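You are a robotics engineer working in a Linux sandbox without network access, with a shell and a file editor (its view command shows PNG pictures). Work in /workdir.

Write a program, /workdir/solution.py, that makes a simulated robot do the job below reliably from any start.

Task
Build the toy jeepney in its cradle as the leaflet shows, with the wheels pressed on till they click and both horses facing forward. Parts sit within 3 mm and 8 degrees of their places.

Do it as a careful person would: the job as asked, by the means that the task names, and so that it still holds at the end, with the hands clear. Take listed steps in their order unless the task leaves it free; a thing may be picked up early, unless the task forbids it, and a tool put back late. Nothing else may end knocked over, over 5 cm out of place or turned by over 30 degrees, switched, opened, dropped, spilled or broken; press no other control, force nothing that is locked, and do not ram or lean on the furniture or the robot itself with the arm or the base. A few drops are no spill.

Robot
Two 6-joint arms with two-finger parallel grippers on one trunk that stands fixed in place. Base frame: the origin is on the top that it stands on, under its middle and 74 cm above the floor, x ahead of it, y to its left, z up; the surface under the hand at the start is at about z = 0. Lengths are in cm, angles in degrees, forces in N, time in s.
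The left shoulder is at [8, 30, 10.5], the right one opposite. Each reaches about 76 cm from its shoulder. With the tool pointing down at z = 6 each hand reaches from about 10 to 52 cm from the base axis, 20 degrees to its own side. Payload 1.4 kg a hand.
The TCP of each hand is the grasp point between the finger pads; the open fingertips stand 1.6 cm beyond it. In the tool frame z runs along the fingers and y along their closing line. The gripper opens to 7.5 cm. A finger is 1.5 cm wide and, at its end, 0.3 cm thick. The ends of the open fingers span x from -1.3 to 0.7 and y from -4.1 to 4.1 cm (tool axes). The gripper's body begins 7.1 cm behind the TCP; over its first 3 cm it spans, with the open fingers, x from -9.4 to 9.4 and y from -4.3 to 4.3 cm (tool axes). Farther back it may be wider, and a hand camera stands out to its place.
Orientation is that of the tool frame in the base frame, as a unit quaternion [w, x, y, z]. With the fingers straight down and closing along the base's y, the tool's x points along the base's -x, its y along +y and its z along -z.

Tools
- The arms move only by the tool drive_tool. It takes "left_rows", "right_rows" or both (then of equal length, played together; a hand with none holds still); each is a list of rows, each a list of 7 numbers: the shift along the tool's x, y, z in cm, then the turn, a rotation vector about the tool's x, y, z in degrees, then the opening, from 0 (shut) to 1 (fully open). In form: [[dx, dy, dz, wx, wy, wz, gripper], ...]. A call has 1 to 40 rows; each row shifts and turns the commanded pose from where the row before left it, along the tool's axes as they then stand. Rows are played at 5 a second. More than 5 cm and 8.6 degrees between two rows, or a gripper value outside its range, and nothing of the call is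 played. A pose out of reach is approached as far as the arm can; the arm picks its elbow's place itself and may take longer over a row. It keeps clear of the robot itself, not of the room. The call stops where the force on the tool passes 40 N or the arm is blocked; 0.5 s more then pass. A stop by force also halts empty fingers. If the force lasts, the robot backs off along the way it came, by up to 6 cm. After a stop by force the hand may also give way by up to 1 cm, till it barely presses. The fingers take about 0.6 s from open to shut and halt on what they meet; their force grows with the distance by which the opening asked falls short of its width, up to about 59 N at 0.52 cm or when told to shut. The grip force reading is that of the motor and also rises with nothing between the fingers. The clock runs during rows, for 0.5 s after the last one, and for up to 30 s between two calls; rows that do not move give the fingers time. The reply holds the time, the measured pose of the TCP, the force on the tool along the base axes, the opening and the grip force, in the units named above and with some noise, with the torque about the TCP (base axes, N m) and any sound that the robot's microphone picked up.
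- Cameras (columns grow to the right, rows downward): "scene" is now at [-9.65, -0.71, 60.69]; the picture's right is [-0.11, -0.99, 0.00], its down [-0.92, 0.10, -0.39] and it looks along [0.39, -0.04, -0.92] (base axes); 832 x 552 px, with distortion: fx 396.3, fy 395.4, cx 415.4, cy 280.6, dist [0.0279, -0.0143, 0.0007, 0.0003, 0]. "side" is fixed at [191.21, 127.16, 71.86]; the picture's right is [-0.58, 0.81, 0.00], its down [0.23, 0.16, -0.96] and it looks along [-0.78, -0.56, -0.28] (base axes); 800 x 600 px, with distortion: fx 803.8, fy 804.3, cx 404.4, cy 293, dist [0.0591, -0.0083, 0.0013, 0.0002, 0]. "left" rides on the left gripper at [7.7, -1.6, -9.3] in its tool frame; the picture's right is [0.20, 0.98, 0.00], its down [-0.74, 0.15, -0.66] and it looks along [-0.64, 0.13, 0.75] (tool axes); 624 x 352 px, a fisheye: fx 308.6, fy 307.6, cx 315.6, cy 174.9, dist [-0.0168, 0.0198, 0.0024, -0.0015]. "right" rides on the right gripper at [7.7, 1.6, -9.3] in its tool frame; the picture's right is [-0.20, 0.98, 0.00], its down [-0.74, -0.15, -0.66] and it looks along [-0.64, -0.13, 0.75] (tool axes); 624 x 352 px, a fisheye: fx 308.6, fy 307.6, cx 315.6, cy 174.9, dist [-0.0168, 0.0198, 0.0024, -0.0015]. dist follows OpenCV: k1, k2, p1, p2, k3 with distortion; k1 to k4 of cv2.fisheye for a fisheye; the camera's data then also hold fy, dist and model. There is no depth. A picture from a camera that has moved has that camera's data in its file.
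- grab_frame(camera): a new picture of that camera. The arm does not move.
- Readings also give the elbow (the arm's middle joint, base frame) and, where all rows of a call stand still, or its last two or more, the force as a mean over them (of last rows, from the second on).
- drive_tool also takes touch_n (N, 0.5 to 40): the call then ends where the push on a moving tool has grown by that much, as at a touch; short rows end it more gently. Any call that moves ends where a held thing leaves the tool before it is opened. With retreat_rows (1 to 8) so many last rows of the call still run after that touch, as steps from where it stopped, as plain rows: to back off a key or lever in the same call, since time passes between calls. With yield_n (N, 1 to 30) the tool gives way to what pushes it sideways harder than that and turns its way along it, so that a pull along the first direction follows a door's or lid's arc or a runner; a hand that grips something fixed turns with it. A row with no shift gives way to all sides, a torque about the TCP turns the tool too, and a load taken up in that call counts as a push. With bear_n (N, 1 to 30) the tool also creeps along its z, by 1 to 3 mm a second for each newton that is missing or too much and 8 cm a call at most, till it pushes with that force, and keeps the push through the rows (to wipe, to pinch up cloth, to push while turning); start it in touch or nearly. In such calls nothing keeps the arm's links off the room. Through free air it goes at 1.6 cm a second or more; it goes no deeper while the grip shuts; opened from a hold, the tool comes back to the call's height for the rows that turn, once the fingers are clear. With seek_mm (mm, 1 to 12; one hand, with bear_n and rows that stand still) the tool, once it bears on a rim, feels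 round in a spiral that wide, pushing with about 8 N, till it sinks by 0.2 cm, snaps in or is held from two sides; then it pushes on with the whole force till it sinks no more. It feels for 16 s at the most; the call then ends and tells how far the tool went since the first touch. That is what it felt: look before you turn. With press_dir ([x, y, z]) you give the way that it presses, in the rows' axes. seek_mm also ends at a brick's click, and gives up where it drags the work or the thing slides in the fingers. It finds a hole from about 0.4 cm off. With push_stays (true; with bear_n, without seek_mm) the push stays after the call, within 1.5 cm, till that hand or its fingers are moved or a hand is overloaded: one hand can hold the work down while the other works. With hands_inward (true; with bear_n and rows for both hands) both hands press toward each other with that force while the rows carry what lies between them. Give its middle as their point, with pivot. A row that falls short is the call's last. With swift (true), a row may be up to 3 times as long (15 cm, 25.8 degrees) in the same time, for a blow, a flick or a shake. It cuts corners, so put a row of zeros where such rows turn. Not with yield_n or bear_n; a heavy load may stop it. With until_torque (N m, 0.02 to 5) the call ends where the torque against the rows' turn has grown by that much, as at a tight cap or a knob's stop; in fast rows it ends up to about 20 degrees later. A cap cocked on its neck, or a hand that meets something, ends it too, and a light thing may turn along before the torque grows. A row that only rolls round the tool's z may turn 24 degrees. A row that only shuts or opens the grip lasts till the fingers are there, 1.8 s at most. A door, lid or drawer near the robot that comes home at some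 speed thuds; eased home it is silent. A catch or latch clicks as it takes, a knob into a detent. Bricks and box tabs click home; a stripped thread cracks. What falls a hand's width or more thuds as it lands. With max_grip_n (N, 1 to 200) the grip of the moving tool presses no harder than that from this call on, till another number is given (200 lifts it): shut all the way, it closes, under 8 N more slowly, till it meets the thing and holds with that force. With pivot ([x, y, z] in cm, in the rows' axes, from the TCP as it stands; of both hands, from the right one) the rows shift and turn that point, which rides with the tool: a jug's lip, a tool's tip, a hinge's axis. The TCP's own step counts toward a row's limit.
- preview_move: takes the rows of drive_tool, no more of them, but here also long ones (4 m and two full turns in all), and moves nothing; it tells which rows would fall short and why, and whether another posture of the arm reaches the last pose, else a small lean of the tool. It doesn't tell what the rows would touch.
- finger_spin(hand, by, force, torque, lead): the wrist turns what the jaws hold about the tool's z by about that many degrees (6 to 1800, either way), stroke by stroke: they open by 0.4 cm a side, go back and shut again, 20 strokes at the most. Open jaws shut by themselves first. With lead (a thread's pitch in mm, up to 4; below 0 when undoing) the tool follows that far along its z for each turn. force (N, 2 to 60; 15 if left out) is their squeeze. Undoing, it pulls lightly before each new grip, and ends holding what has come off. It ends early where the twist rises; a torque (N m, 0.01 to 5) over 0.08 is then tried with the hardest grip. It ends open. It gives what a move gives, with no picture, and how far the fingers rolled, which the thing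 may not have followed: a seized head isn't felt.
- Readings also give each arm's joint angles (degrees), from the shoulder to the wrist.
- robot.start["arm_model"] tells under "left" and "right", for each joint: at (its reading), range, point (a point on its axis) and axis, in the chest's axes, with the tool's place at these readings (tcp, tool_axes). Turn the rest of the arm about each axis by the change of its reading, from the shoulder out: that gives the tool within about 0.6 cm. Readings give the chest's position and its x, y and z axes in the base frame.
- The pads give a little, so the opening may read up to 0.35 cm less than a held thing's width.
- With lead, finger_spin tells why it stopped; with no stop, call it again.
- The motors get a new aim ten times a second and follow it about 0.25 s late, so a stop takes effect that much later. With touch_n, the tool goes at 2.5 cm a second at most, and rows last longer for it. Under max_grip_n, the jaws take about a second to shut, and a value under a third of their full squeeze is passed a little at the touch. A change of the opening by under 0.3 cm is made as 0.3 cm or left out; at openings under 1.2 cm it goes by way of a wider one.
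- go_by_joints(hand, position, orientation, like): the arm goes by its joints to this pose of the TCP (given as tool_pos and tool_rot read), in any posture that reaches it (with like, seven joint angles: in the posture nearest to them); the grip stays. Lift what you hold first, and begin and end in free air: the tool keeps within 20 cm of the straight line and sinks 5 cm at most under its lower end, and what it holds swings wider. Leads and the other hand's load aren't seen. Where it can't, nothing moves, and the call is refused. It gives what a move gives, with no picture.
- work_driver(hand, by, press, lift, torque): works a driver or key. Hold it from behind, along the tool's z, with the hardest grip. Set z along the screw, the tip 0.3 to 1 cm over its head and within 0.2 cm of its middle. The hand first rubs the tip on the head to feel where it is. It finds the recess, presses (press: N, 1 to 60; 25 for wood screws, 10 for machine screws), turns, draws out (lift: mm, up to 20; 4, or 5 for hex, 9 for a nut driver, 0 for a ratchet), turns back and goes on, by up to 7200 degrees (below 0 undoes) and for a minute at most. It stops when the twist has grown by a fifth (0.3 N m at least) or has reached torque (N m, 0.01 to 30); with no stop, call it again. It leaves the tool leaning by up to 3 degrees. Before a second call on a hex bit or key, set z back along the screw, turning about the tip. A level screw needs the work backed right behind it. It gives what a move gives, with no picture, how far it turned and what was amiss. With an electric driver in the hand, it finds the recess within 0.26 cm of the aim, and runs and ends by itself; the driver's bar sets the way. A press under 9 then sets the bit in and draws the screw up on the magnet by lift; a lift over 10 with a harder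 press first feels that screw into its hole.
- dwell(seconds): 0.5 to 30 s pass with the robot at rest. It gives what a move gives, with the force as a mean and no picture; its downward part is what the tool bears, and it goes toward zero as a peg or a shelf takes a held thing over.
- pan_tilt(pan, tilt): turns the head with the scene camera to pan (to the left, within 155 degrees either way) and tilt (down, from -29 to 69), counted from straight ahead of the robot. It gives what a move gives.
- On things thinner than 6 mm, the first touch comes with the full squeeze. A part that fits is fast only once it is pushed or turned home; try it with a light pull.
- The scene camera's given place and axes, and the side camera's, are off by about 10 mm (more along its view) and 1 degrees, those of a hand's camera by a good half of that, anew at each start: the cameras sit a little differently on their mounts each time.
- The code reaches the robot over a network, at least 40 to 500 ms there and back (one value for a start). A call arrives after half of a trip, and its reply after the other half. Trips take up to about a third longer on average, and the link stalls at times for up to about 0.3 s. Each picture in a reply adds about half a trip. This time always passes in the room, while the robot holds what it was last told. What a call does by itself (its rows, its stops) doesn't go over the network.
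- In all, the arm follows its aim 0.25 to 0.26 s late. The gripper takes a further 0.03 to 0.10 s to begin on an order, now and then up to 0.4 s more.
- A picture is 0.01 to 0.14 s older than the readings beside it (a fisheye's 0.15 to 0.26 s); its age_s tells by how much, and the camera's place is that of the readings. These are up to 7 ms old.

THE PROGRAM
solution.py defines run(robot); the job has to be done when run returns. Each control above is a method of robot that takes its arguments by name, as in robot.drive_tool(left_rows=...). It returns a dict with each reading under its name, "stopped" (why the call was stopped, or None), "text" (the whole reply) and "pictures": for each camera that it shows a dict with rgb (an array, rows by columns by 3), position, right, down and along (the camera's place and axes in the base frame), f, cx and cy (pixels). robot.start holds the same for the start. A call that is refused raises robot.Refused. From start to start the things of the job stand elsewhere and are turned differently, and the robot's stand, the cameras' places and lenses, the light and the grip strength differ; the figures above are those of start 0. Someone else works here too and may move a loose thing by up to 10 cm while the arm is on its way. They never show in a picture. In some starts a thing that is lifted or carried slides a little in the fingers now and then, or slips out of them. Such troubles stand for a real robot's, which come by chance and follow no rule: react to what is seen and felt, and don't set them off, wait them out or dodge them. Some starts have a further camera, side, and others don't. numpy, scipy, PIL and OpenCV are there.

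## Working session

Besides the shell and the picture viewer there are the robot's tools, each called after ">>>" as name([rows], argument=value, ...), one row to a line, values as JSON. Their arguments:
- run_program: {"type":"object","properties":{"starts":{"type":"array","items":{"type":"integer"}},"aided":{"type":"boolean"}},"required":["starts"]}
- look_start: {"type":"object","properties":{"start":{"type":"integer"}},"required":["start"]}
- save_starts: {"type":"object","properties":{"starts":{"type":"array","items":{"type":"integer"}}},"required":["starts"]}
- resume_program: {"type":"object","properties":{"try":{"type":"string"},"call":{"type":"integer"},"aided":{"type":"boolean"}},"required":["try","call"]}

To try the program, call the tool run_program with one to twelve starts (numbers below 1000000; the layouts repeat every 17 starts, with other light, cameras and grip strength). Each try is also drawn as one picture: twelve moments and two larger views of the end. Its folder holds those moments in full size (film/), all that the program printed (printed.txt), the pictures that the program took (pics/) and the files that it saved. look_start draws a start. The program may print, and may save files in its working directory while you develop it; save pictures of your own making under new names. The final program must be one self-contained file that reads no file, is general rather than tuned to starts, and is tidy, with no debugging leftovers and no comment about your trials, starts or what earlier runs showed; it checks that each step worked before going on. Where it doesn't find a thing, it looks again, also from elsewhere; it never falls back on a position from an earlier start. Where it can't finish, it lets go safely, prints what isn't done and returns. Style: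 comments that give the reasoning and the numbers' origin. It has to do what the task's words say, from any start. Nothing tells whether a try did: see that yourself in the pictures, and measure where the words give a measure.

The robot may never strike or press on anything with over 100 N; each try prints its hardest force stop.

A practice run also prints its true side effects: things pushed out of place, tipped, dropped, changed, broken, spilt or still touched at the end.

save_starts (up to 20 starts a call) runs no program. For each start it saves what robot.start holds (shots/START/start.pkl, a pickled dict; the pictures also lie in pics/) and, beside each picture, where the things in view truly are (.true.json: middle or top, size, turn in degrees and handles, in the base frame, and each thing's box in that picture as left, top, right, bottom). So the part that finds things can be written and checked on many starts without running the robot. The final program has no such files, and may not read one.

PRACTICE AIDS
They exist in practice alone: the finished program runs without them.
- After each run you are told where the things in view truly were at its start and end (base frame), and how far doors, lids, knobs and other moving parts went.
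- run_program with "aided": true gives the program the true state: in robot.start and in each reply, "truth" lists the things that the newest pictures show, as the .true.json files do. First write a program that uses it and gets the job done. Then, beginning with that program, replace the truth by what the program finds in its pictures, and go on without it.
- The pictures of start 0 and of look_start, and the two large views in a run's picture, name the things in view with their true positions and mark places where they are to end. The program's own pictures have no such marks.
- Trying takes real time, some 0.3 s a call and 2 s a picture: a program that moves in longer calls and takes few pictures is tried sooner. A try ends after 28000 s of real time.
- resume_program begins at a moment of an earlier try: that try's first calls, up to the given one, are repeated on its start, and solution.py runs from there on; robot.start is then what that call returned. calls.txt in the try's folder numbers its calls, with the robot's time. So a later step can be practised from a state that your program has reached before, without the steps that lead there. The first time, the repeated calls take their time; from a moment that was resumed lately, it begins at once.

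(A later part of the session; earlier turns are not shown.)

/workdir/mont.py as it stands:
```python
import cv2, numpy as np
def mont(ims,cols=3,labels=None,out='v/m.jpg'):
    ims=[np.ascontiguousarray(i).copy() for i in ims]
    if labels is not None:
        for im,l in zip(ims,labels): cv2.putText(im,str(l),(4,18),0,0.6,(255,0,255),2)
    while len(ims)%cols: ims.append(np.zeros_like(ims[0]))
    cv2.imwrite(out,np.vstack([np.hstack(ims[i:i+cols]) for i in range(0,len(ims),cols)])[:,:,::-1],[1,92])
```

```bash
cd /workdir; cat src/j_planner.py src/k_scout.py
```

```text
# ----------------------------------------------------------------------------------------------
# Planning the next move of a part: straight to its seat, or by way of one or two stops, where
# it gets another grip or another hand. Costs are in about the risk of a tilt of 40 degrees.
# ----------------------------------------------------------------------------------------------
Move = collections.namedtuple("Move", "cost part hand grip width skew seat")

# Beyond the reach of a square grip, the fingers may close askew (degrees about the tool's x and z):
# a free part then turns into line with the pads. A slot allows little of that.
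SKEWS = sorted(((abs(x) * 1.5 + abs(z)) / 5, (x, 0, z))
               for x in (0, -8, 8, -16, 16) for z in (0, -10, 10, -20, 20, -35, 35))
SKEW_IN_SLOT, STOP_COST = 4.5, 5
# How a part may be stood on the table (rotation vector, degrees), and the cost of its tipping over.
STANDS = collections.defaultdict(lambda: [((0, 0, 0), 0)], {
    "wheel": [((90, 0, 0), 0)], "bench": [((0, 0, 0), 0), ((0, 90, 0), 3)], "panel": [((0, 0, 0), 4)],
    "windscreen": [((0, 0, 0), 4)], "horse": [((0, 0, 0), 3)]})


class Planner:
    def __init__(self, world, part, without=(), keep_off=()):
        """`without` are things taken to be gone; stops are to be far from the places `keep_off`."""
        self.world, self.part, self.without, self.keep_off = world, part, [part, *without], keep_off
        self.grips, self.hands = Grips(part), list(world.hands.values())
        self.spaces = [Space(world, hand, OPEN, self.without, other_parked=True) for hand in self.hands]
        self.take, self.skew = map(np.array, zip(*map(self.takes, self.spaces)))

    def costs(self, space, T, spare=SPARE_TO_TAKE, way_out=LIFT):
        return pose_costs(space, T @ self.grips.pose, self.grips.width + spare, way_out)

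    def takes(self, space):
        """For each grip, the cost of taking the part where it is, and the skew that this needs."""
        grips, part = self.grips, self.part
        cost, skews = np.full(len(grips.cost), np.inf), np.zeros((len(grips.cost), 3))
        if isinstance(part.holder, Hand):
            cost[0] = 0 if part.holder is space.hand else np.inf
            return cost, skews
        for extra, skew in SKEWS[:1] if part.kind == "wheel" else SKEWS:
            if extra <= SKEW_IN_SLOT or part.holder is None:
                i = np.flatnonzero(cost > extra + grips.cost)
                new = extra + grips.cost[i] + pose_costs(space, part.pose @ grips.pose[i] @ about_pad(skew),
                                                         grips.width[i] + SPARE_TO_TAKE, LIFT)
                skews[i[new < cost[i]]], cost[i] = skew, np.minimum(cost[i], new)
        return cost, skews

    def leaves(self, seat):
        """For each hand and grip, the cost of setting the part into the seat."""
        strays = [(thing.shape, thing.pose) for thing in self.world.things
                  if thing.known and thing.holder is None and thing not in self.without and thing.kind in FACES]
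        swept = np.vstack([apply(shift(out * way_out_of(seat)) @ seat_pose(seat), self.part.shape.skin) for out in (0, 0.7, 1.4)])
        if gaps(swept, np.zeros(len(swept)), strays).min() < 0.6:
            return np.full(self.take.shape, np.inf)
        return self.grips.best_in_family(np.array([self.costs(space, seat_pose(seat), SPARE_TO_LEAVE, way_out_of(seat))
                                                   for space in self.spaces]))

    def best(self, total, seat):
        h, k = np.unravel_index(total.argmin(), total.shape)
        return Move(total[h, k], self.part, self.hands[h], self.grips.pose[k], self.grips.width[k],
                    about_pad(self.skew[h, k]), seat)

    def next_move(self, seat):
        leave = self.leaves(seat)
        direct = self.best(self.take + leave, seat)
        if direct.cost < STOP_COST + 2 or np.isinf(leave.min()):
            return direct
        return min(direct, self.to_stop(leave), key=lambda move: move.cost)

    def to_stop(self, leave=0):
        """The best move to a stop, if it costs `leave` to finish with each hand and grip. Stops on
        the table are first rated as if it were bare, and in full only once they seem best."""
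        stops = self.slot_stops() + self.table_stops() if np.isfinite(self.take.min()) else []
        if not stops:
            return self.best(self.take + np.inf, None)
        stops, extra = [stop for stop, _ in stops], STOP_COST + np.array([cost for _, cost in stops])
        bare = [Space(self.world, hand, OPEN, self.world.things, other_parked=True) for hand in self.hands]

        def rate(stop, spaces):
            return [self.costs(space, seat_pose(stop)) for space in spaces]
        exact = np.array([stop.holder is not None for stop in stops])
        work = np.array([rate(stop, self.spaces if full else bare) for stop, full in zip(stops, exact)], np.float32)
        while True:
            down, up = self.grips.best_in_family(work), work + self.grips.cost
            last = extra + (up + leave).min((1, 2))
            onward = np.minimum(last, extra + (up + (down + last[:, None, None]).min(0)).min((1, 2)))
            total = self.take + down + onward[:, None, None]
            k = total.min((1, 2)).argmin()
            if exact[k] or np.isinf(total[k].min()):
                return self.best(total[k], stops[k])
            work[k], exact[k] = rate(stops[k], self.spaces), True

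    def wanted_free(self, place):
        return any(np.linalg.norm(place[:2] - spot[:2]) < 10 + self.part.shape.radius for spot in self.keep_off)

    def slot_stops(self):
        """Empty slots in the boards, either way round. A panel also stands on end in a windscreen's."""
        kind, stops = self.part.kind, []
        for board in (thing for thing in self.world.things if thing.known and thing.kind.endswith("board")):
            others = [(thing.shape, thing.pose) for thing in self.world.things
                      if thing.known and thing not in (board, self.part)]
            for slot_kind, T, _ in board_slots(1 if board.kind == "left board" else -1):
                ways = [np.eye(4)] * (slot_kind == kind)
                if (slot_kind, kind) == ("windscreen", "panel"):
                    ways = [flat(0, 0, np.pi / 2) @ resting(kind, (0, turn, 0)) for turn in (-90, 90)]
                place = apply(board.pose @ T, [(0, 0, 0.5)])
                if gaps(place, np.zeros(1), others)[0] > 0.8 and not self.wanted_free(place[0]):
                    stops += [(Seat(board, T @ flat(0, 0, yaw) @ way, LIFT), 1) for way in ways for yaw in (0, np.pi)]
        return stops

    def table_stops(self):
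        """Poses on bare table, in the best spots for each hand and for both together."""
        world, bodies, kind = self.world, self.world.bodies([self.part]), self.part.kind
        spots = np.array([(x, y, 1.0) for x in np.arange(-30, 70, 3) for y in np.arange(-50, 100, 3)])
        spots = spots[world.on_table(spots, 3) & (gaps(spots, np.zeros(len(spots)), bodies) > 2.5)]
        spots = spots[[not self.wanted_free(spot) for spot in spots]]
        elbow_room = cKDTree(np.vstack([apply(T, shape.skin) for shape, T in bodies])).query(spots)[0]
        # A hand works best 25 to 42 cm from its foot.
        awkward = np.array([np.maximum(np.abs(np.linalg.norm(spots - hand.links.foot, axis=1) - 33.5) - 8.5, 0)
                            for hand in self.hands])
        chosen = []
        for weights, count in (((0.5, 0), 5), ((0.5, 0.5), 3)):
            merit = np.minimum(elbow_room, 12) - weights @ awkward
            for _ in range(min(count, len(spots))):
                chosen.append(merit.argmax())
                merit[np.linalg.norm(spots - spots[chosen[-1]], axis=1) < 5] -= 3
        skin, yaws = self.part.shape.skin[::3], np.arange(0, 360, 360 if kind == "wheel" else 24) * DEG
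        poses = [(flat(*spots[k, :2], yaw) @ resting(kind, turn), cost)
                 for k in set(chosen) for yaw in yaws for turn, cost in STANDS[kind]]
        return [(Seat(None, T, LIFT), cost) for T, cost in poses if gaps(apply(T, skin), np.zeros(len(skin)), bodies).min() > 2]


# ----------------------------------------------------------------------------------------------
# A part beyond the reach of any grip is drawn nearer with the fingertips on its top. With the
# hand rolled on its side and nearly level, they reach 7 cm farther than a grip does.
# ----------------------------------------------------------------------------------------------
def plan_drag(world, hand, part):
    """The tool's pose in the part's frame and the shift to make, or None."""
    shape, T, others = part.shape, part.pose, world.bodies([part])
    space, inward = Space(world, hand, 0, [part], other_parked=True), unit((hand.links.foot - T[:3, 3]) * (1, 1, 0))
    # Spots on its top that are level for 0.5 cm all round.
    ring = np.array([(0, 0, 0), (0.5, 0, 0), (-0.5, 0, 0), (0, 0.5, 0), (0, -0.5, 0)])
    spots = []
    for x, y in itertools.product(np.arange(-4, 4.1), repeat=2):
        over = apply(T, shape.centre) + rot([0, 0, yaw_of(T)]) @ (x, y, 20)
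        depths = [shape.cast(apply(inv(T), over + step), -T[2:3, :3])[0][0] for step in ring]
        if max(depths) < 20 and np.ptp(depths) < 0.1:
            spots.append(over - depths[0] * UP)
    # A narrow part would tip over if it were pulled more than 30 degrees off its length.
    pulls = [rot([0, 0, turn]) @ inward * cm for turn in np.arange(-60, 61, 10) * DEG for cm in (5, 8, 11)]
    pulls = [pull for pull in pulls if part.kind != "bench" or abs(unit(pull) @ T[:3, 0]) > np.cos(30 * DEG)]
    skin = apply(T, shape.skin[::2])
    pulls = [pull for pull in pulls if gaps(np.vstack([skin + pull * share for share in (0.3, 0.6, 1)]),
                                            np.zeros(3 * len(skin)), others).min() > 0.7]
    options, tips = [], np.array([(x, y, 1.6) for x in (-0.68, 0.54) for y in (-0.29, 0.29)])
    for spot, tilt, roll in itertools.product(sorted(spots, key=lambda spot: -spot @ inward)[:4], range(30, 70, 5), range(-90, 91, 30)):
        slew = np.arctan2(*(spot - hand.links.foot)[1::-1])
        X = hand.links.forward([slew, 0, np.pi / 2, (90 - tilt) * DEG, 0, roll * DEG])[0][0]
        lowest = tips @ X[2, :3] < (tips @ X[2, :3]).min() + 0.1
        X[:3, 3] = spot - X[:3, :3] @ tips[lowest].mean(0)
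        balls = hand_balls(0, 0)
        if (shape.distance(apply(inv(T) @ shift(0.3 * UP) @ X, balls[:, :3])) < balls[:, 3]).any():
            continue
        for pull in sorted(pulls, key=lambda pull: -pull @ inward):
            q, room = hand.postures(np.array([shift(pull * share + up * UP) @ X for share, up in ((0, 2.5), (0, 0), (0.5, 0), (1, 0))]))
            if room.min() < 2 * DEG:
                break
            if space.clearance(q).min() > 0.4:
                options.append((tilt / 20 - pull @ inward + 2 * ramp(room.min(), 8 * DEG, 0), inv(T) @ X, pull))
                break
    return min(options, key=lambda option: option[0])[1:] if options else None


# ----------------------------------------------------------------------------------------------
# Looking for things.
# ----------------------------------------------------------------------------------------------
FOLDED = np.array([-20, 88, 79, 0]) * DEG       # shoulder to swing, with the hand high and near its foot
IN_SLOT = spread((0.08, 0.08, 0.02), (1, 1, 2))
# The ways (rotation vectors, degrees) in which a part can lie on the table; upright comes first.
RESTS = collections.defaultdict(lambda: [(0, 0, 0)], {
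    "wheel": [(90, 0, 0), (-90, 0, 0), (0, 0, 0)], "sign": [(0, 0, 0), (0, 90, 0)]})


class Scout:
    """The arms, all the things, and the ways of finding out where these are."""

    def __init__(self, robot):
        self.world = World(robot.start)
        self.arms = {hand: Arm(robot, self.world, hand) for hand in self.world.hands.values()}
        self.left, self.right = self.arms.values()
        self.chassis = self.world.add("chassis")
        self.boards = {side: self.world.add(name + " board") for side, name in ((1, "left"), (-1, "right"))}
        self.leaflet = self.world.add("leaflet")
        self.loose = [self.world.add(kind) for kind in ("roof", "bonnet", "bench", "bench", "sign")]
        self.roof, self.bonnet, *self.benches, self.sign = self.loose
        # Only the left board carries a windscreen.
        self.stock = {side: [] for side in SIDES}
        for side, board in self.boards.items():
            for kind, T, _ in board_slots(side)[:5 if side > 0 else 4]:
                self.stock[side].append(self.world.add(kind))
                self.stock[side][-1].put(board, T, IN_SLOT)

    def survey(self):
        """The left camera sweeps the table from high up, and all things are sought in its pictures.
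        The fingers show in them too, open and nearly shut, which tells how the camera sits."""
        world, shots = self.world, []
        for arm in (self.right, self.left):
            arm.travel(np.r_[arm.q[0], FOLDED, arm.q[5]])
        for slew in (78, 56, 34, 12, -10, -32, -54, -72):
            self.left.travel(np.array([slew, -18, 84, 80, 10, 95]) * DEG, OPEN if slew > 20 else 1.2)
            shots.append(self.left.shoot())
        for k in (2, 3, 1, 4):
            world.track(shots[k], self.left.hand)
        scores = {thing: self.find_in(shots, thing) for thing in (self.chassis, *self.boards.values(), self.leaflet, *self.loose)}
        for arm in self.arms.values():
            arm.hand.parking = self.parking(arm)
        for thing, score in scores.items():
            if thing is not self.leaflet and score < (0.75 if thing is self.sign else 0.5):
                self.search(thing, () if thing.known else shots)

    def parking(self, arm):
        """A folded posture that points away from all the work."""
        q = np.array([np.r_[slew, FOLDED, 0] for slew in np.arange(-135, 136, 15) * DEG])
        work = np.array([thing.pose[:3, 3] for thing in self.world.things if thing.known] +
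                        [other.links.foot for other in self.arms if other is not arm.hand])
        away = cKDTree(work).query(arm.hand.links.forward(q)[0][:, :3, 3] * (1, 1, 0))[0]
        return q[np.argmax(np.minimum(away, 35) + 10 * Space(self.world, arm.hand, OPEN).clearance(q) - np.abs(q[:, 0]))]

    def use(self, hand):
        """Gives the arm of that hand, with the other one out of its way."""
        for other in self.arms.values():
            if other.hand is not hand and np.abs(other.q - other.hand.parking).max() > 0.1:
                other.travel(other.hand.parking)
        return self.arms[hand]

    def find_in(self, shots, thing, near=None):
        """Seeks a thing afresh in these pictures, anywhere or near a place. Gives the score."""
        side = next((side for side, board in self.boards.items() if board is thing), 0)

        def where(place):
            if self.chassis.known:      # the boards flank it, and the leaflet stands behind it
                x, y, _ = apply(inv(self.chassis.pose), [*place, 0])
                if side * y < 0 or (thing is self.leaflet and np.hypot(x - 30, y) > 25):
                    return False
            return near is None or np.linalg.norm(place - near[:2]) < 16
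        # A board is sought together with its wheels and panel, which tell its ends apart.
        carried = [solid for part in self.world.things if part.holder is thing and part.kind in ("wheel", "panel")
                   for solid in moved(part.shape.solids, part.local)]
        rests = [resting(thing.kind, turn) for turn in RESTS[thing.kind]]
        score = self.world.find(thing, shots, rests, Shape(thing.shape.solids + carried), where)
        if score and thing in self.loose and self.may_lean(thing):
            thing.loosen(spread((0.3, 0.3, 0.5), (8, 8, 2)))
        if score:
            self.world.track_in(shots, thing)
        for arm in self.arms.values():
            arm.to_present()
        return score

    def may_lean(self, thing):
        """A thing that seems to touch another may lie on it."""
        skin = apply(thing.pose, thing.shape.skin)
        return gaps(skin, np.zeros(len(skin)), self.world.bodies([thing])).min() < 0.5

    def vantage(self, place, without=(), eyes=()):
        """An arm and a posture with a clear view of the place, from elsewhere than these `eyes`."""
        options, bodies = [], self.world.bodies(without)
        aim = np.array([0, -np.sin(12 * DEG), np.cos(12 * DEG)])      # the fingers fill the lower half
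        for hand, arm in self.arms.items():
            slew = np.arctan2(*(place - hand.links.foot)[1::-1])
            q = np.array([(slew, 0, np.pi / 2, (90 - lean) * DEG, 0, roll * DEG)
                          for lean in (-25, -5, 15, 35, 55) for roll in (-100, -60, -25, 0, 25, 60, 100)])
            cameras = np.tile(hand.links.forward(q)[0] @ hand.camera.local, (4, 1, 1))
            distance, sight = np.repeat([20, 25, 32, 42], len(q)), cameras[:, :3, :3] @ aim
            cameras[:, :3, 3] = place - distance[:, None] * sight
            q, room = hand.postures(cameras @ inv(hand.camera.local))
            clear = Space(self.world, hand, OPEN, other_parked=True).clearance(q)
            hidden = cast([(shape, shift(-place) @ T) for shape, T in bodies], -sight)[0] < distance
            cost = distance / 8 + 5 * (1 + sight[:, 2]) + 0.4 * np.abs(q - arm.q).sum(1) + 20 * hidden
            cost += sum(6 * ramp(sight @ unit(place - eye), 0.8, 1) for eye in eyes) + 2 * (arm is self.right)
            options += [(cost[k], len(options) + k, arm, q[k]) for k in np.flatnonzero((room > 0.05) & (clear > 3.5))]
        if not options:
            raise Setback("no view of the place")
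        return min(options, key=lambda option: option[0])[2:]

    def view(self, place, without=(), eyes=()):
        """A picture of the place, in which the fingers and the chassis have been tracked."""
        arm, q = self.vantage(place, without, eyes)
        self.use(arm.hand).travel(q, None if arm.load else OPEN)
        shot = arm.shoot()
        self.world.track(shot, arm.hand)
        for landmark in (self.chassis, *self.boards.values()):
            if landmark.known:
                self.world.track(shot, landmark)
        trace("look", self, shot, (), {})
        return shot

    def shown(self, shot, places):
        """Which of the places a picture shows, from near enough to find a small part there."""
        shot.hand.stand_at(shot.q, shot.width)
        seen, scene = apply(inv(shot.hand.camera.pose), places), self.world.scene(shot.hand)
        self.arms[shot.hand].to_present()
        distance = np.linalg.norm(seen, axis=1)
        return shot.view.shows(shot.view.project(seen), 25) & (distance < 55) & (cast(scene, unit(seen))[0] > distance - 2)

    def search(self, thing, shots=()):
        """Looks closely where the thing was, then wherever no picture has shown yet, nearest first."""
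        if thing.known:
            thing.lose()
        grid = np.array([(x, y, 1.5) for x in range(-25, 71, 6) for y in range(-45, 96, 6)])
        places = grid[self.world.on_table(grid, -12)]
        start = places.mean(0) if thing.last_place is None else thing.last_place * (1, 1, 0) + (0, 0, 1.5)
        places = np.vstack([start, places[np.argsort(np.linalg.norm(places - start, axis=1))]])
        unseen, eyes = np.ones(len(places), bool), []
        for shot in shots:
            unseen &= ~self.shown(shot, places)
        for _ in range(16):
            k = unseen.argmax()
            unseen[k] = False
            try:
                shot = self.view(places[k], eyes=eyes[-1:])
            except Setback:
                continue
            eyes.append(shot.hand.camera.pose[:3, 3])
            if self.find_in([shot], thing) and self.confirm(thing, shot):
                return
            unseen = unseen & ~self.shown(shot, places)
            unseen |= not unseen.any()
        raise Setback(f"the {thing.kind} was not found")

    def confirm(self, thing, shot):
        """A find counts if it was seen well and whole, or else if a look from elsewhere bears it out."""
        middle, eye = apply(thing.pose, thing.shape.centre), shot.hand.camera.pose[:3, 3]
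        corners = apply(inv(shot.hand.camera.pose) @ thing.pose, thing.shape.skin)
        whole = shot.view.shows(shot.view.project(corners), 10).all() and np.linalg.norm(middle - eye) < 30
        if whole and self.world.match(shot, thing).score > 0.62 and not self.may_lean(thing):
            return True
        second = self.view(middle, [thing], [eye])
        if self.find_in([second], thing, middle):
            self.world.track(shot, thing)
        for arm in self.arms.values():
            arm.to_present()
        return thing.known

    def look(self, arm, *things):
        """Takes a picture and follows the things and what holds them. Tells which ones it showed.
        Other loose things close by are checked too: someone may have moved them."""
        shot, found, world = arm.shoot(), {}, self.world
        world.track(shot, arm.hand)
        for thing in (*things, self.chassis):
            chain = [thing]
            while isinstance(chain[0].holder, Thing):
                chain.insert(0, chain[0].holder)
            found.update({link: world.follow(shot, link) for link in chain if link not in found})
        eye = arm.hand.camera.pose[:3, 3]
        for thing in (*self.boards.values(), *self.loose):
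            if thing.known and thing.holder is None and thing not in found and np.linalg.norm(thing.pose[:3, 3] - eye) < 28:
                if world.follow(shot, thing) is False and world.match(shot, thing).length > 100:
                    thing.lose()
        trace("look", self, shot, things, found)
        return found
```

```bash
cd /workdir; cat src/l_builder.py; cat load.py; cat t10.py
```

```text
# ----------------------------------------------------------------------------------------------
# The work.
# ----------------------------------------------------------------------------------------------
JUST_GRIPPED = spread((0.06, 0.03, 0.05), (0.7, 1.5, 0.7))
CARRIED = spread((0.05, 0.005, 0.04), (0.1, 1, 0.1))
TOUCHED = spread((0.06, 0.06, 0), (0, 0, 0.4))      # the play of the chassis in its cradle
# Offsets tried in turn when a part lands on a rim, along and across the line of sight, in units of
# the play: 0.15 cm in a slot or on a peg, 0.22 cm on an axle.
HOPS = [(0, 0), (0, 0), (-1, 0), (1, 0), (0, 1), (0, -1), (-2, 0), (2, 0)]


class Builder(Scout):

    # ---- Taking a part ----

    def sight(self, arm, part):
        """Makes sure that the part, and the board that it may be in, are where they were."""
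        found = self.look(arm, part)
        for thing in (part.holder, part):
            if found.get(thing) is False and thing is not self.chassis:
                thing.lose()
                raise Setback(f"the {thing.kind} is not where it was")

    def approach(self, arm, part, aim, opening):
        """Goes to the pose aim(), which follows the part. A part that may have been moved or is
        known only roughly is first looked at from higher up."""
        doubt = np.trace(self.world.belief.doubt(self.world.belief.between(arm.hand, part)[1])[:3, :3])
        if part.holder is None or doubt > 0.4 ** 2:
            for higher in (shift(5 * UP) @ aim(), shift(2 * UP) @ aim() @ shift(0, 0, -5)):
                q, room = arm.hand.posture(higher)
                if room > 0 and Space(self.world, arm.hand, max(opening, 4)).clearance(q)[0] > 1:
                    arm.travel(q, max(opening, 4))
                    self.sight(arm, part)
                    break
        q, room = arm.hand.posture(aim())
        if room < 0:
            raise Setback("out of reach")
        arm.travel(q, opening)
        self.sight(arm, part)
        if arm.miss(aim()) > 2.5:
            raise Setback(f"the {part.kind} has been moved")

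    def pick(self, move):
        arm, part, opening = self.use(move.hand), move.part, move.width + SPARE_TO_TAKE

        def aim(back):
            return part.pose @ move.grip @ move.skew @ shift(0, 0, -back)
        self.approach(arm, part, lambda: aim(STAND_OFF), opening)
        arm.settle(aim(STAND_OFF), 0.6)
        arm.glide(aim(STAND_OFF / 2))
        self.sight(arm, part)
        arm.settle(aim(STAND_OFF / 2), 0.3)
        if arm.glide(aim(0), 0.7) or arm.miss(aim(0)) > 0.8:
            arm.glide(aim(STAND_OFF))
            raise Setback(f"something is in the way of the {part.kind}")
        arm.open_to(0)
        trace("gripped", self, arm, move)
        if abs(arm.width - move.width + 0.1) > 0.4:
            arm.let_go(opening)
            part.loosen(NUDGED[0])
            raise Setback(f"the fingers did not close on the {part.kind}")
        arm.held_width = arm.width
        askew = spread((0.15, 0, 0.15), (0, 4, 0)) * np.linalg.norm(rotvec(move.skew[:3, :3])) / (15 * DEG)
        part.gripped_by(arm.hand, move.grip, JUST_GRIPPED + askew)
        if np.linalg.norm(arm.reply[arm.name + "_ft_force"]) > 9:
            arm.relax()
        arm.glide(shift(LIFT) @ arm.hand.pose, 0.5)
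        self.look(arm, part)

    def drag(self, part):
        """Draws a far part nearer, pressing on its top with about 5 N."""
        hand = min(self.arms, key=lambda hand: np.linalg.norm(part.pose[:3, 3] - hand.links.foot))
        plan = plan_drag(self.world, hand, part)
        if plan is None:
            raise Setback(f"the {part.kind} cannot be reached")
        (touch, pull), arm = plan, self.use(hand)
        trace("drag", (part.pose @ touch)[:3, 3], pull, untwist(touch))
        self.approach(arm, part, lambda: shift(2.5 * UP) @ part.pose @ touch, 0)
        arm.glide(shift(0.8 * UP) @ part.pose @ touch)
        self.sight(arm, part)
        arm.settle(shift(0.6 * UP) @ part.pose @ touch, 0.2)
        down = arm.line_to(part.pose @ touch, 0.4)
        along = arm.line_to(shift(pull) @ part.pose @ touch, 0.6, down[-1])
        up = arm.line_to(shift(pull + 3 * UP) @ part.pose @ touch, 1.0, along[-1])
        arm.play(down + [arm.leading(T, -5 * UP) for T in down[-1:] * 3 + along] + up)
        part.local = shift(pull) @ part.local
        part.lose()

    # ---- Setting it down ----

    def turned_to_suit(self, arm, seat):
        """The seat, with the held part turned the way that suits the hand best; None if none does."""
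        part = arm.load
        turns = same_looking_turns(part.kind)
        cost = pose_costs(Space(self.world, arm.hand, OPEN, [part], other_parked=True),
                          seat_pose(seat) @ turns @ inv(part.local), arm.width + SPARE_TO_LEAVE, way_out_of(seat))
        return seat._replace(local=seat.local @ turns[cost.argmin()]) if np.isfinite(cost.min()) else None

    def place(self, arm, seat):
        """Brings the held part into the seat, looking and feeling; it is still held at the end."""
        part, watch = arm.load, [arm.load] + [seat.holder] * (seat.holder is not None)
        way = unit(way_out_of(seat))
        on_axle = abs(way @ UP) < 0.5
        depth, play = (1.05, 0.22) if on_axle else (0.8, 0.15)      # how far it goes in, and its play

        def aim(gap, hop=(0, 0)):
            """The tool's pose with the part `gap` cm short of its seat."""
            sight = unit(np.cross(way, np.cross(seat_pose(seat)[:3, 3] - arm.hand.camera.pose[:3, 3], way)))
            aside = play * (hop[0] * sight + hop[1] * np.cross(way, sight))
            return shift(gap * way + aside) @ seat_pose(seat) @ inv(part.local)

        def short():
            return (part.pose - seat_pose(seat))[:3, 3] @ way
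        arm.travel(arm.hand.posture(shift(0.8 * UP) @ aim(depth + 1))[0])
        part.loosen(CARRIED)
        self.look(arm, *watch)
        if seat.holder is None:
            arm.glide(aim(0.5), 0.7)
            arm.settle(aim(0.5), 0.2)
            arm.glide(aim(-0.05), 0.25)
            return
        for hop in HOPS:
            arm.glide(aim(depth + 0.35, hop), 0.6)
            self.look(arm, *watch)
            arm.settle(aim(depth + 0.3, hop), 0.11)
            trace("hover", self, arm, seat)
            arm.glide(aim(depth - 0.45, hop), 0.2)
            trace("seated", self, arm, seat)
            if on_axle:
                if self.press(arm, -way, short):
                    return
            elif short() < depth - 0.25:
                arm.glide(aim(-0.05, hop), 0.25)
                trace("seated", self, arm, seat)
                if short() < 0.22 and self.look(arm, *watch)[seat.holder] is not False and short() < 0.3:
                    return
            arm.glide(shift((depth + 0.35 - short()) * way) @ arm.hand.pose, 0.5)
            part.loosen(CARRIED)
            seat.holder.loosen(TOUCHED)
        raise Setback(f"the {part.kind} does not go into its place")

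    def press(self, arm, way, short):
        """Pushes a wheel along its axle, harder and harder, until it is heard to click. If the first
        push leaves it far short, the axle has missed the bore."""
        unloaded, clicks = arm.reading, arm.clicks
        for newtons in (10, 16, 22, 28, 34):
            stopped = arm.lean(newtons, way, unloaded)
            trace("press", newtons, short(), untwist(inv(unloaded) @ arm.reading) / spread(1, 1))
            if stopped or arm.clicks > clicks or short() > 0.8 - newtons / 30:
                break
        arm.relax()
        return arm.clicks > clicks

    def release(self, arm, seat):
        """Lets go, draws back, and tells whether the part is seen to sit in its seat."""
        part, clicked = arm.load, abs(way_out_of(seat) @ UP) < 0.5
        if seat.holder is None:
            part.hand_to(None, spread((0.1, 0.1, 0.15), 2))
        else:
            part.put(seat.holder, seat.local, IN_SLOT)
            seat.holder.loosen(TOUCHED)
        arm.let_go(arm.width + SPARE_TO_LEAVE + 0.1)
        if clicked:
            self.look(arm)
            return True
        seen = self.look(arm, part)[part]
        trace("left", self, part, seat)
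        if seen is False:
            part.lose()
        return part.known and np.abs(untwist(inv(seat_pose(seat)) @ part.pose) / spread(0.35, 7)).max() < 1

    # ---- The steps ----

    def carry_out(self, move):
        """Makes a move; gives the seat in which the part then sits, or None."""
        trace("move", self, move)
        arm, part = self.arms[move.hand], move.part
        if arm.load is not part:
            self.pick(move)
        turned = self.turned_to_suit(arm, move.seat)
        if turned is None:
            raise Setback(f"the {part.kind} sits in the fingers otherwise than planned")
        self.place(arm, turned)
        return move.seat if self.release(arm, turned) else None

    def in_the_way(self, part, seat):
        """The waiting part, nearest first, without which this one could be taken and set in place."""
        places = np.array([part.pose[:3, 3], seat_pose(seat)[:3, 3]])

        def distance(thing):
            return cKDTree(apply(thing.pose, thing.shape.skin)).query(places)[0].min()
        near = sorted((thing for thing in self.world.things if thing.known and thing.kind in FACES and thing is not part
                       and thing.holder in (None, *self.boards.values()) and distance(thing) < 16), key=distance)

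        def possible(without):
            planner = Planner(self.world, part, without)
            return np.isfinite(planner.take.min() + planner.leaves(seat).min())
        if near and not possible(()) and possible(near):
            return next((thing for thing in near if possible([thing])), near[0])
        return None

    def advance(self, part, seat):
        """Does the next thing that brings the part nearer to its seat. True once it sits there."""
        held = next((arm.load for arm in self.arms.values() if arm.load), None)
        if held is None:
            for thing in (*self.boards.values(), *self.loose, part):
                if not thing.known:
                    self.search(thing)
        places = [seat_pose(seat)[:3, 3], part.pose[:3, 3]]
        if held in (None, part):
            move = Planner(self.world, part).next_move(seat)
            if np.isfinite(move.cost):
                return self.carry_out(move) is seat
        other = held or self.in_the_way(part, seat)
        move = other and Planner(self.world, other, keep_off=places).to_stop()
        if move and np.isfinite(move.cost):
            self.carry_out(move)
        elif held is None and part.holder is None:
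            self.drag(part)
        else:
            raise Setback(f"there is no way to bring the {part.kind} to its place")
        return False

    def mount(self, part, seat):
        reason = "it took too many moves"
        for _ in range(10):
            try:
                if self.advance(part, seat):
                    return
            except Setback as setback:
                reason = str(setback)
                trace("SETBACK", reason)
        raise Setback(reason)

    def steps(self):
        """The leaflet's steps: each part with its seat."""
        def on(holder, x, y, z):
            return Seat(holder, shift(x, y, z), LIFT)
        chassis, stock = self.chassis, self.stock
        steps = [(stock[side][k], Seat(chassis, flat(x, side * 5.05, (1 - side) * np.pi / 2, AXLE_Z), np.array([0, side * 1.5, 0])))
                 for side in (1, -1) for k, x in enumerate(AXLES_X)]
        steps += [(bench, on(chassis, 5.7, side * 1.95, DECK)) for bench, side in zip(self.benches, SIDES)]
        steps += [(stock[1][4], on(chassis, -4.41, 0, DECK)), (self.bonnet, on(chassis, -8.7, 0, DECK))]
        steps += [(stock[side][2], on(chassis, 4.2, side * 3.54, DECK)) for side in SIDES]
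        steps += [(self.roof, on(chassis, 3.3, 0, 10.41)), (self.sign, on(self.roof, -7.25, 0, 1.16))]
        return steps + [(stock[side][3], on(self.bonnet, -1.79, side * 1.6, 3.31)) for side in SIDES]
import glob,pickle,time,os,sys
TR={'print':False,'log':[]}
def trace(what,*a):
    if 'hook' in TR: TR['hook'](what,*a)
for f in sorted(glob.glob('/workdir/src/*.py')): exec(compile(open(f).read(),f,'exec'))
np.set_printoptions(precision=2,suppress=True,linewidth=170)
from mont import mont
def draw(world,shot,scale=1,crop=None,gam=.8,scene=None):
    if scene is None:
        shot.hand.stand_at(shot.q,shot.width); scene=world.scene(shot.hand)
    im=cv2.resize((255*np.clip(shot.view.image/255.,0,1)**gam).astype(np.uint8),None,fx=scale,fy=scale,interpolation=cv2.INTER_CUBIC)
    for j in range(len(scene)):
        e=Edges(shot.view,[scene[j]]+scene[:j]+scene[j+1:],3/scale,2000)
        q=np.rint((e.pixels+.5)*scale-.5).astype(int); im[q[:,1],q[:,0]]=(255,0,255)
    if crop: x,y,w,h=[int(c*scale) for c in crop]; im=im[y:y+h,x:x+w]
    return im
NAMES={'jeepney chassis':'chassis','jeepney leaflet':'leaflet','toy roof':'roof','toy bonnet':'bonnet','toy bench':'bench','route sign':'sign','parts board':'board','toy wheel':'wheel','side panel':'panel','toy horse':'horse','windscreen':'windscreen'}
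def survey(s):
    start=pickle.load(open(f'/workdir/shots/{s%17}/start.pkl','rb'))
    _,L=pickle.load(open(sorted(glob.glob(f'/workdir/runs/00[678]_start{s}/log.pkl'))[-1],'rb'))
    tr={}
    for h,r,g in L:
        for t in g['truth']: tr[NAMES.get(t['name']),tuple(t['centre'])]=t
    W=World(start); shots=[]
    for h,r,g in L:
        H=W.hands[h]; shots.append(Shot(H,H.links.inverse(quaternion_pose(r,h))[0][0],r[h+'_width'],View(g['pictures'][h])))
    return W,shots,tr
def true_world(s):
    """World with true poses"""
    import lay
    start=pickle.load(open(f'/workdir/shots/{s}/start.pkl','rb')); tr={}
    for t in lay.things(s): tr[NAMES.get(t['name']),tuple(t['centre'])]=t
    for f in glob.glob(f'/workdir/runs/00[467]_start{s}/log.pkl'):
        L=pickle.load(open(f,'rb'))
        for x in (L[1] if isinstance(L,tuple) else L):
            for t in x[-1].get('truth',[]): tr[NAMES.get(t['name']),tuple(t['centre'])]=t
    W=World(start); z=spread(.01,.01)
    for h,H in W.hands.items(): H.stand_at(np.radians([0,-20,90,80,0,0]),7.5)
    g=lambda k:[t for (kk,_),t in tr.items() if kk==k]
    t=g('chassis')[0]; C=flat(*t['centre'][:2],t['yaw']*DEG); W.add('chassis').put(None,C,z)
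    for t in g('panel'):
        side=1 if apply(inv(C),t['centre'])[1]>0 else -1
        b=W.add('left board' if side>0 else 'right board'); b.put(None,flat(*t['centre'][:2],t['yaw']*DEG)@shift(4,-4*side,0),z)
        for k,T,_ in board_slots(side)[:5 if side>0 else 4]: W.add(k).put(b,T,z)
    for t in g('leaflet')[:1]: W.add('leaflet').put(None,flat(*t['centre'][:2],(t['yaw']+90)*DEG),z)
    if not g('leaflet'): W.add('leaflet').put(None,C@shift(28,-2,0),z)
    for k in ('bench','bonnet','roof','sign'):
        for t in g(k): W.add(k).put(None,flat(*t['centre'][:2],t['yaw']*DEG,.8*(k=='sign' and s==5)),z)
    return W
# kinematic fake robot for catching plain bugs: no pictures
from devrun import *
import devrun
class Fake:
    Refused=Exception
    def __init__(s,k):
        s.start=pickle.load(open(f'/workdir/shots/{k}/start.pkl','rb')); s.T={h:quaternion_pose(s.start,h) for h in('left','right')}; s.w={'left':7.5,'right':7.5}; s.t=0; s.hold=0
    def drive_tool(s,**a):
        for h in s.T:
            for r in a.get(h+'_rows',[]):
                assert np.linalg.norm(r[:3])<=5 and np.linalg.norm(r[3:6])<=8.6
                s.T[h]=s.T[h]@twist(np.r_[r[:3],np.array(r[3:6])*DEG]); s.w[h]=max(r[6]*7.5,s.hold); s.t+=.2
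        s.t+=.5; o={'stopped':None,'clock':s.t,'text':''}
        for h in s.T: o.update({h+'_tool_pos':s.T[h][:3,3],h+'_tool_rot':np.roll(Rotation.from_matrix(s.T[h][:3,:3]).as_quat(),1),h+'_width':s.w[h],h+'_ft_force':[0,0,0]})
        return o
def setup(k):
    F=Fake(k); R=begin(F); B=Builder(R); W=true_world(k); z=spread(.01,.01)
    for th in B.world.things:
        src=next((t for t in W.things if t.kind==th.kind and t.holder is None and not hasattr(t,'used')),None)
        if src: src.used=1; th.put(None,src.local,z)
    for side,b in B.boards.items():
        for part,(_,T,_) in zip(B.stock[side],board_slots(side)): part.put(b,T,z)
    for arm in B.arms.values(): arm.travel(np.r_[arm.q[0],FOLDED,arm.q[5]])
    for arm in B.arms.values(): arm.hand.parking=B.parking(arm)
    B.look=lambda arm,*t:collections.defaultdict(lambda:True)
    B.search=lambda t,*a:None; B.press=lambda arm,way:arm.glide(shift(.55*way)@arm.hand.pose) or True
    return F,B
if __name__=='__main__':
  os.makedirs(f'/tmp/fk{sys.argv[1]}',exist_ok=True); os.chdir(f'/tmp/fk{sys.argv[1]}')
  for k in map(int,sys.argv[1:]):
    F,B=setup(k); out=[]; t0=time.time(); pick=B.pick
    def p(m): F.hold=m.width; out.append(f'{m.part.kind[:2]}:{m.hand.name[0]}{m.cost:.0f}'+'>'*(m.seat.holder is None)); pick(m)
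    B.pick=p
    for part,seat in B.steps():
        try: B.mount(part,seat)
        except Setback as e:
            out.append(f'[{part.kind} {e}]'); part.put(seat.holder,seat.local,IN_SLOT)
            for a in B.arms.values(): a.play([a.hand.links.forward(np.r_[a.q[0],FOLDED,0])[0][0]])
    print(k,f'{time.time()-t0:.0f}s robot {F.t:.0f}s',[round(h.parking[0]/DEG) for h in B.arms],' '.join(out),flush=True)
```

```bash
cd /workdir; export OMP_NUM_THREADS=1 OPENBLAS_NUM_THREADS=1; sed -i 's/B.press=lambda arm,way:arm.glide(shift(.55\*way)@arm.hand.pose) or True/B.press=lambda arm,way,short:arm.glide(shift(short()*way)@arm.hand.pose) or True/' t10.py; (timeout 550 python t10.py 1 10 12 0 4 > o1.txt 2>&1 &) ; timeout 550 python t10.py 7 9 14 6 8 > o2.txt 2>&1; cat o1.txt o2.txt
```

```text
1 36s robot 333s [-135, -15] wh:l2 wh:l1 wh:l1 si:l5> wh:l1 be:l1 be:l1 wi:l1 bo:l8> bo:l1 pa:l0 pa:l0 ro:r5> ro:l0 si:l2 ho:l0 ho:l0
10 32s robot 304s [-135, -30] wh:l1 wh:l1 wh:l1 si:l5> wh:l1 be:l2 be:l3 wi:l1 bo:l1 pa:l0 pa:l0 ro:r5> ro:l0 si:l2 ho:l0 ho:l1
12 81s robot 271s [-135, -15] wh:l1 wh:l1 [wheel no free way] wh:l1 wh:l1 be:l1 be:l2 wi:l1 bo:l5 pa:l0 pa:l0 ro:r5> ro:l0 si:l2 [horse there is no way to bring the horse to its place] ho:l2
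0 41s robot 358s [90, -90] wh:l1 wh:l2 wh:l1 wh:l3 be:l7 be:l3 wi:r1 bo:l1 pa:r1 pa:l0 ro:r9> ro:l3 si:l8> si:r1 ho:l3 ho:l0
7 26s robot 313s [-135, -60] wh:l1 wh:l1 wh:l1 wh:l1 be:l1 be:l3 wi:l0 bo:l5> bo:l0 pa:l0 pa:l0 ro:r5> ro:l0 si:l4 ho:l0 ho:l0
9 33s robot 303s [90, -90] wh:l1 be:l5> wh:l3 wh:l1 wh:l1 be:l4 be:l1 wi:l1 bo:l12 pa:l0 pa:l1 ro:r5> ro:l0 si:l1 ho:l0 ho:l2
14 104s robot 312s [90, -90] wh:l1 wh:l1 wh:l1 wh:l2 be:l1 be:l17 wi:l1 bo:l6> bo:r0 pa:r1 pa:l0 ro:r6> [roof no free way] si:r2 ho:r4 ho:l3
6 18s robot 257s [120, -75] wh:l1 wh:l1 wh:l1 wh:l1 be:l5 be:l2 wi:l1 bo:l1 pa:l0 pa:l0 ro:l1 si:l3 ho:l0 ho:l1
8 25s robot 265s [60, -105] wh:l1 wh:l7 wh:l1 wh:l1 wh:l1 be:l4 be:l5 wi:l3 bo:l3 pa:l0 pa:l1 ro:l2 si:l2 ho:l1 ho:l9
```

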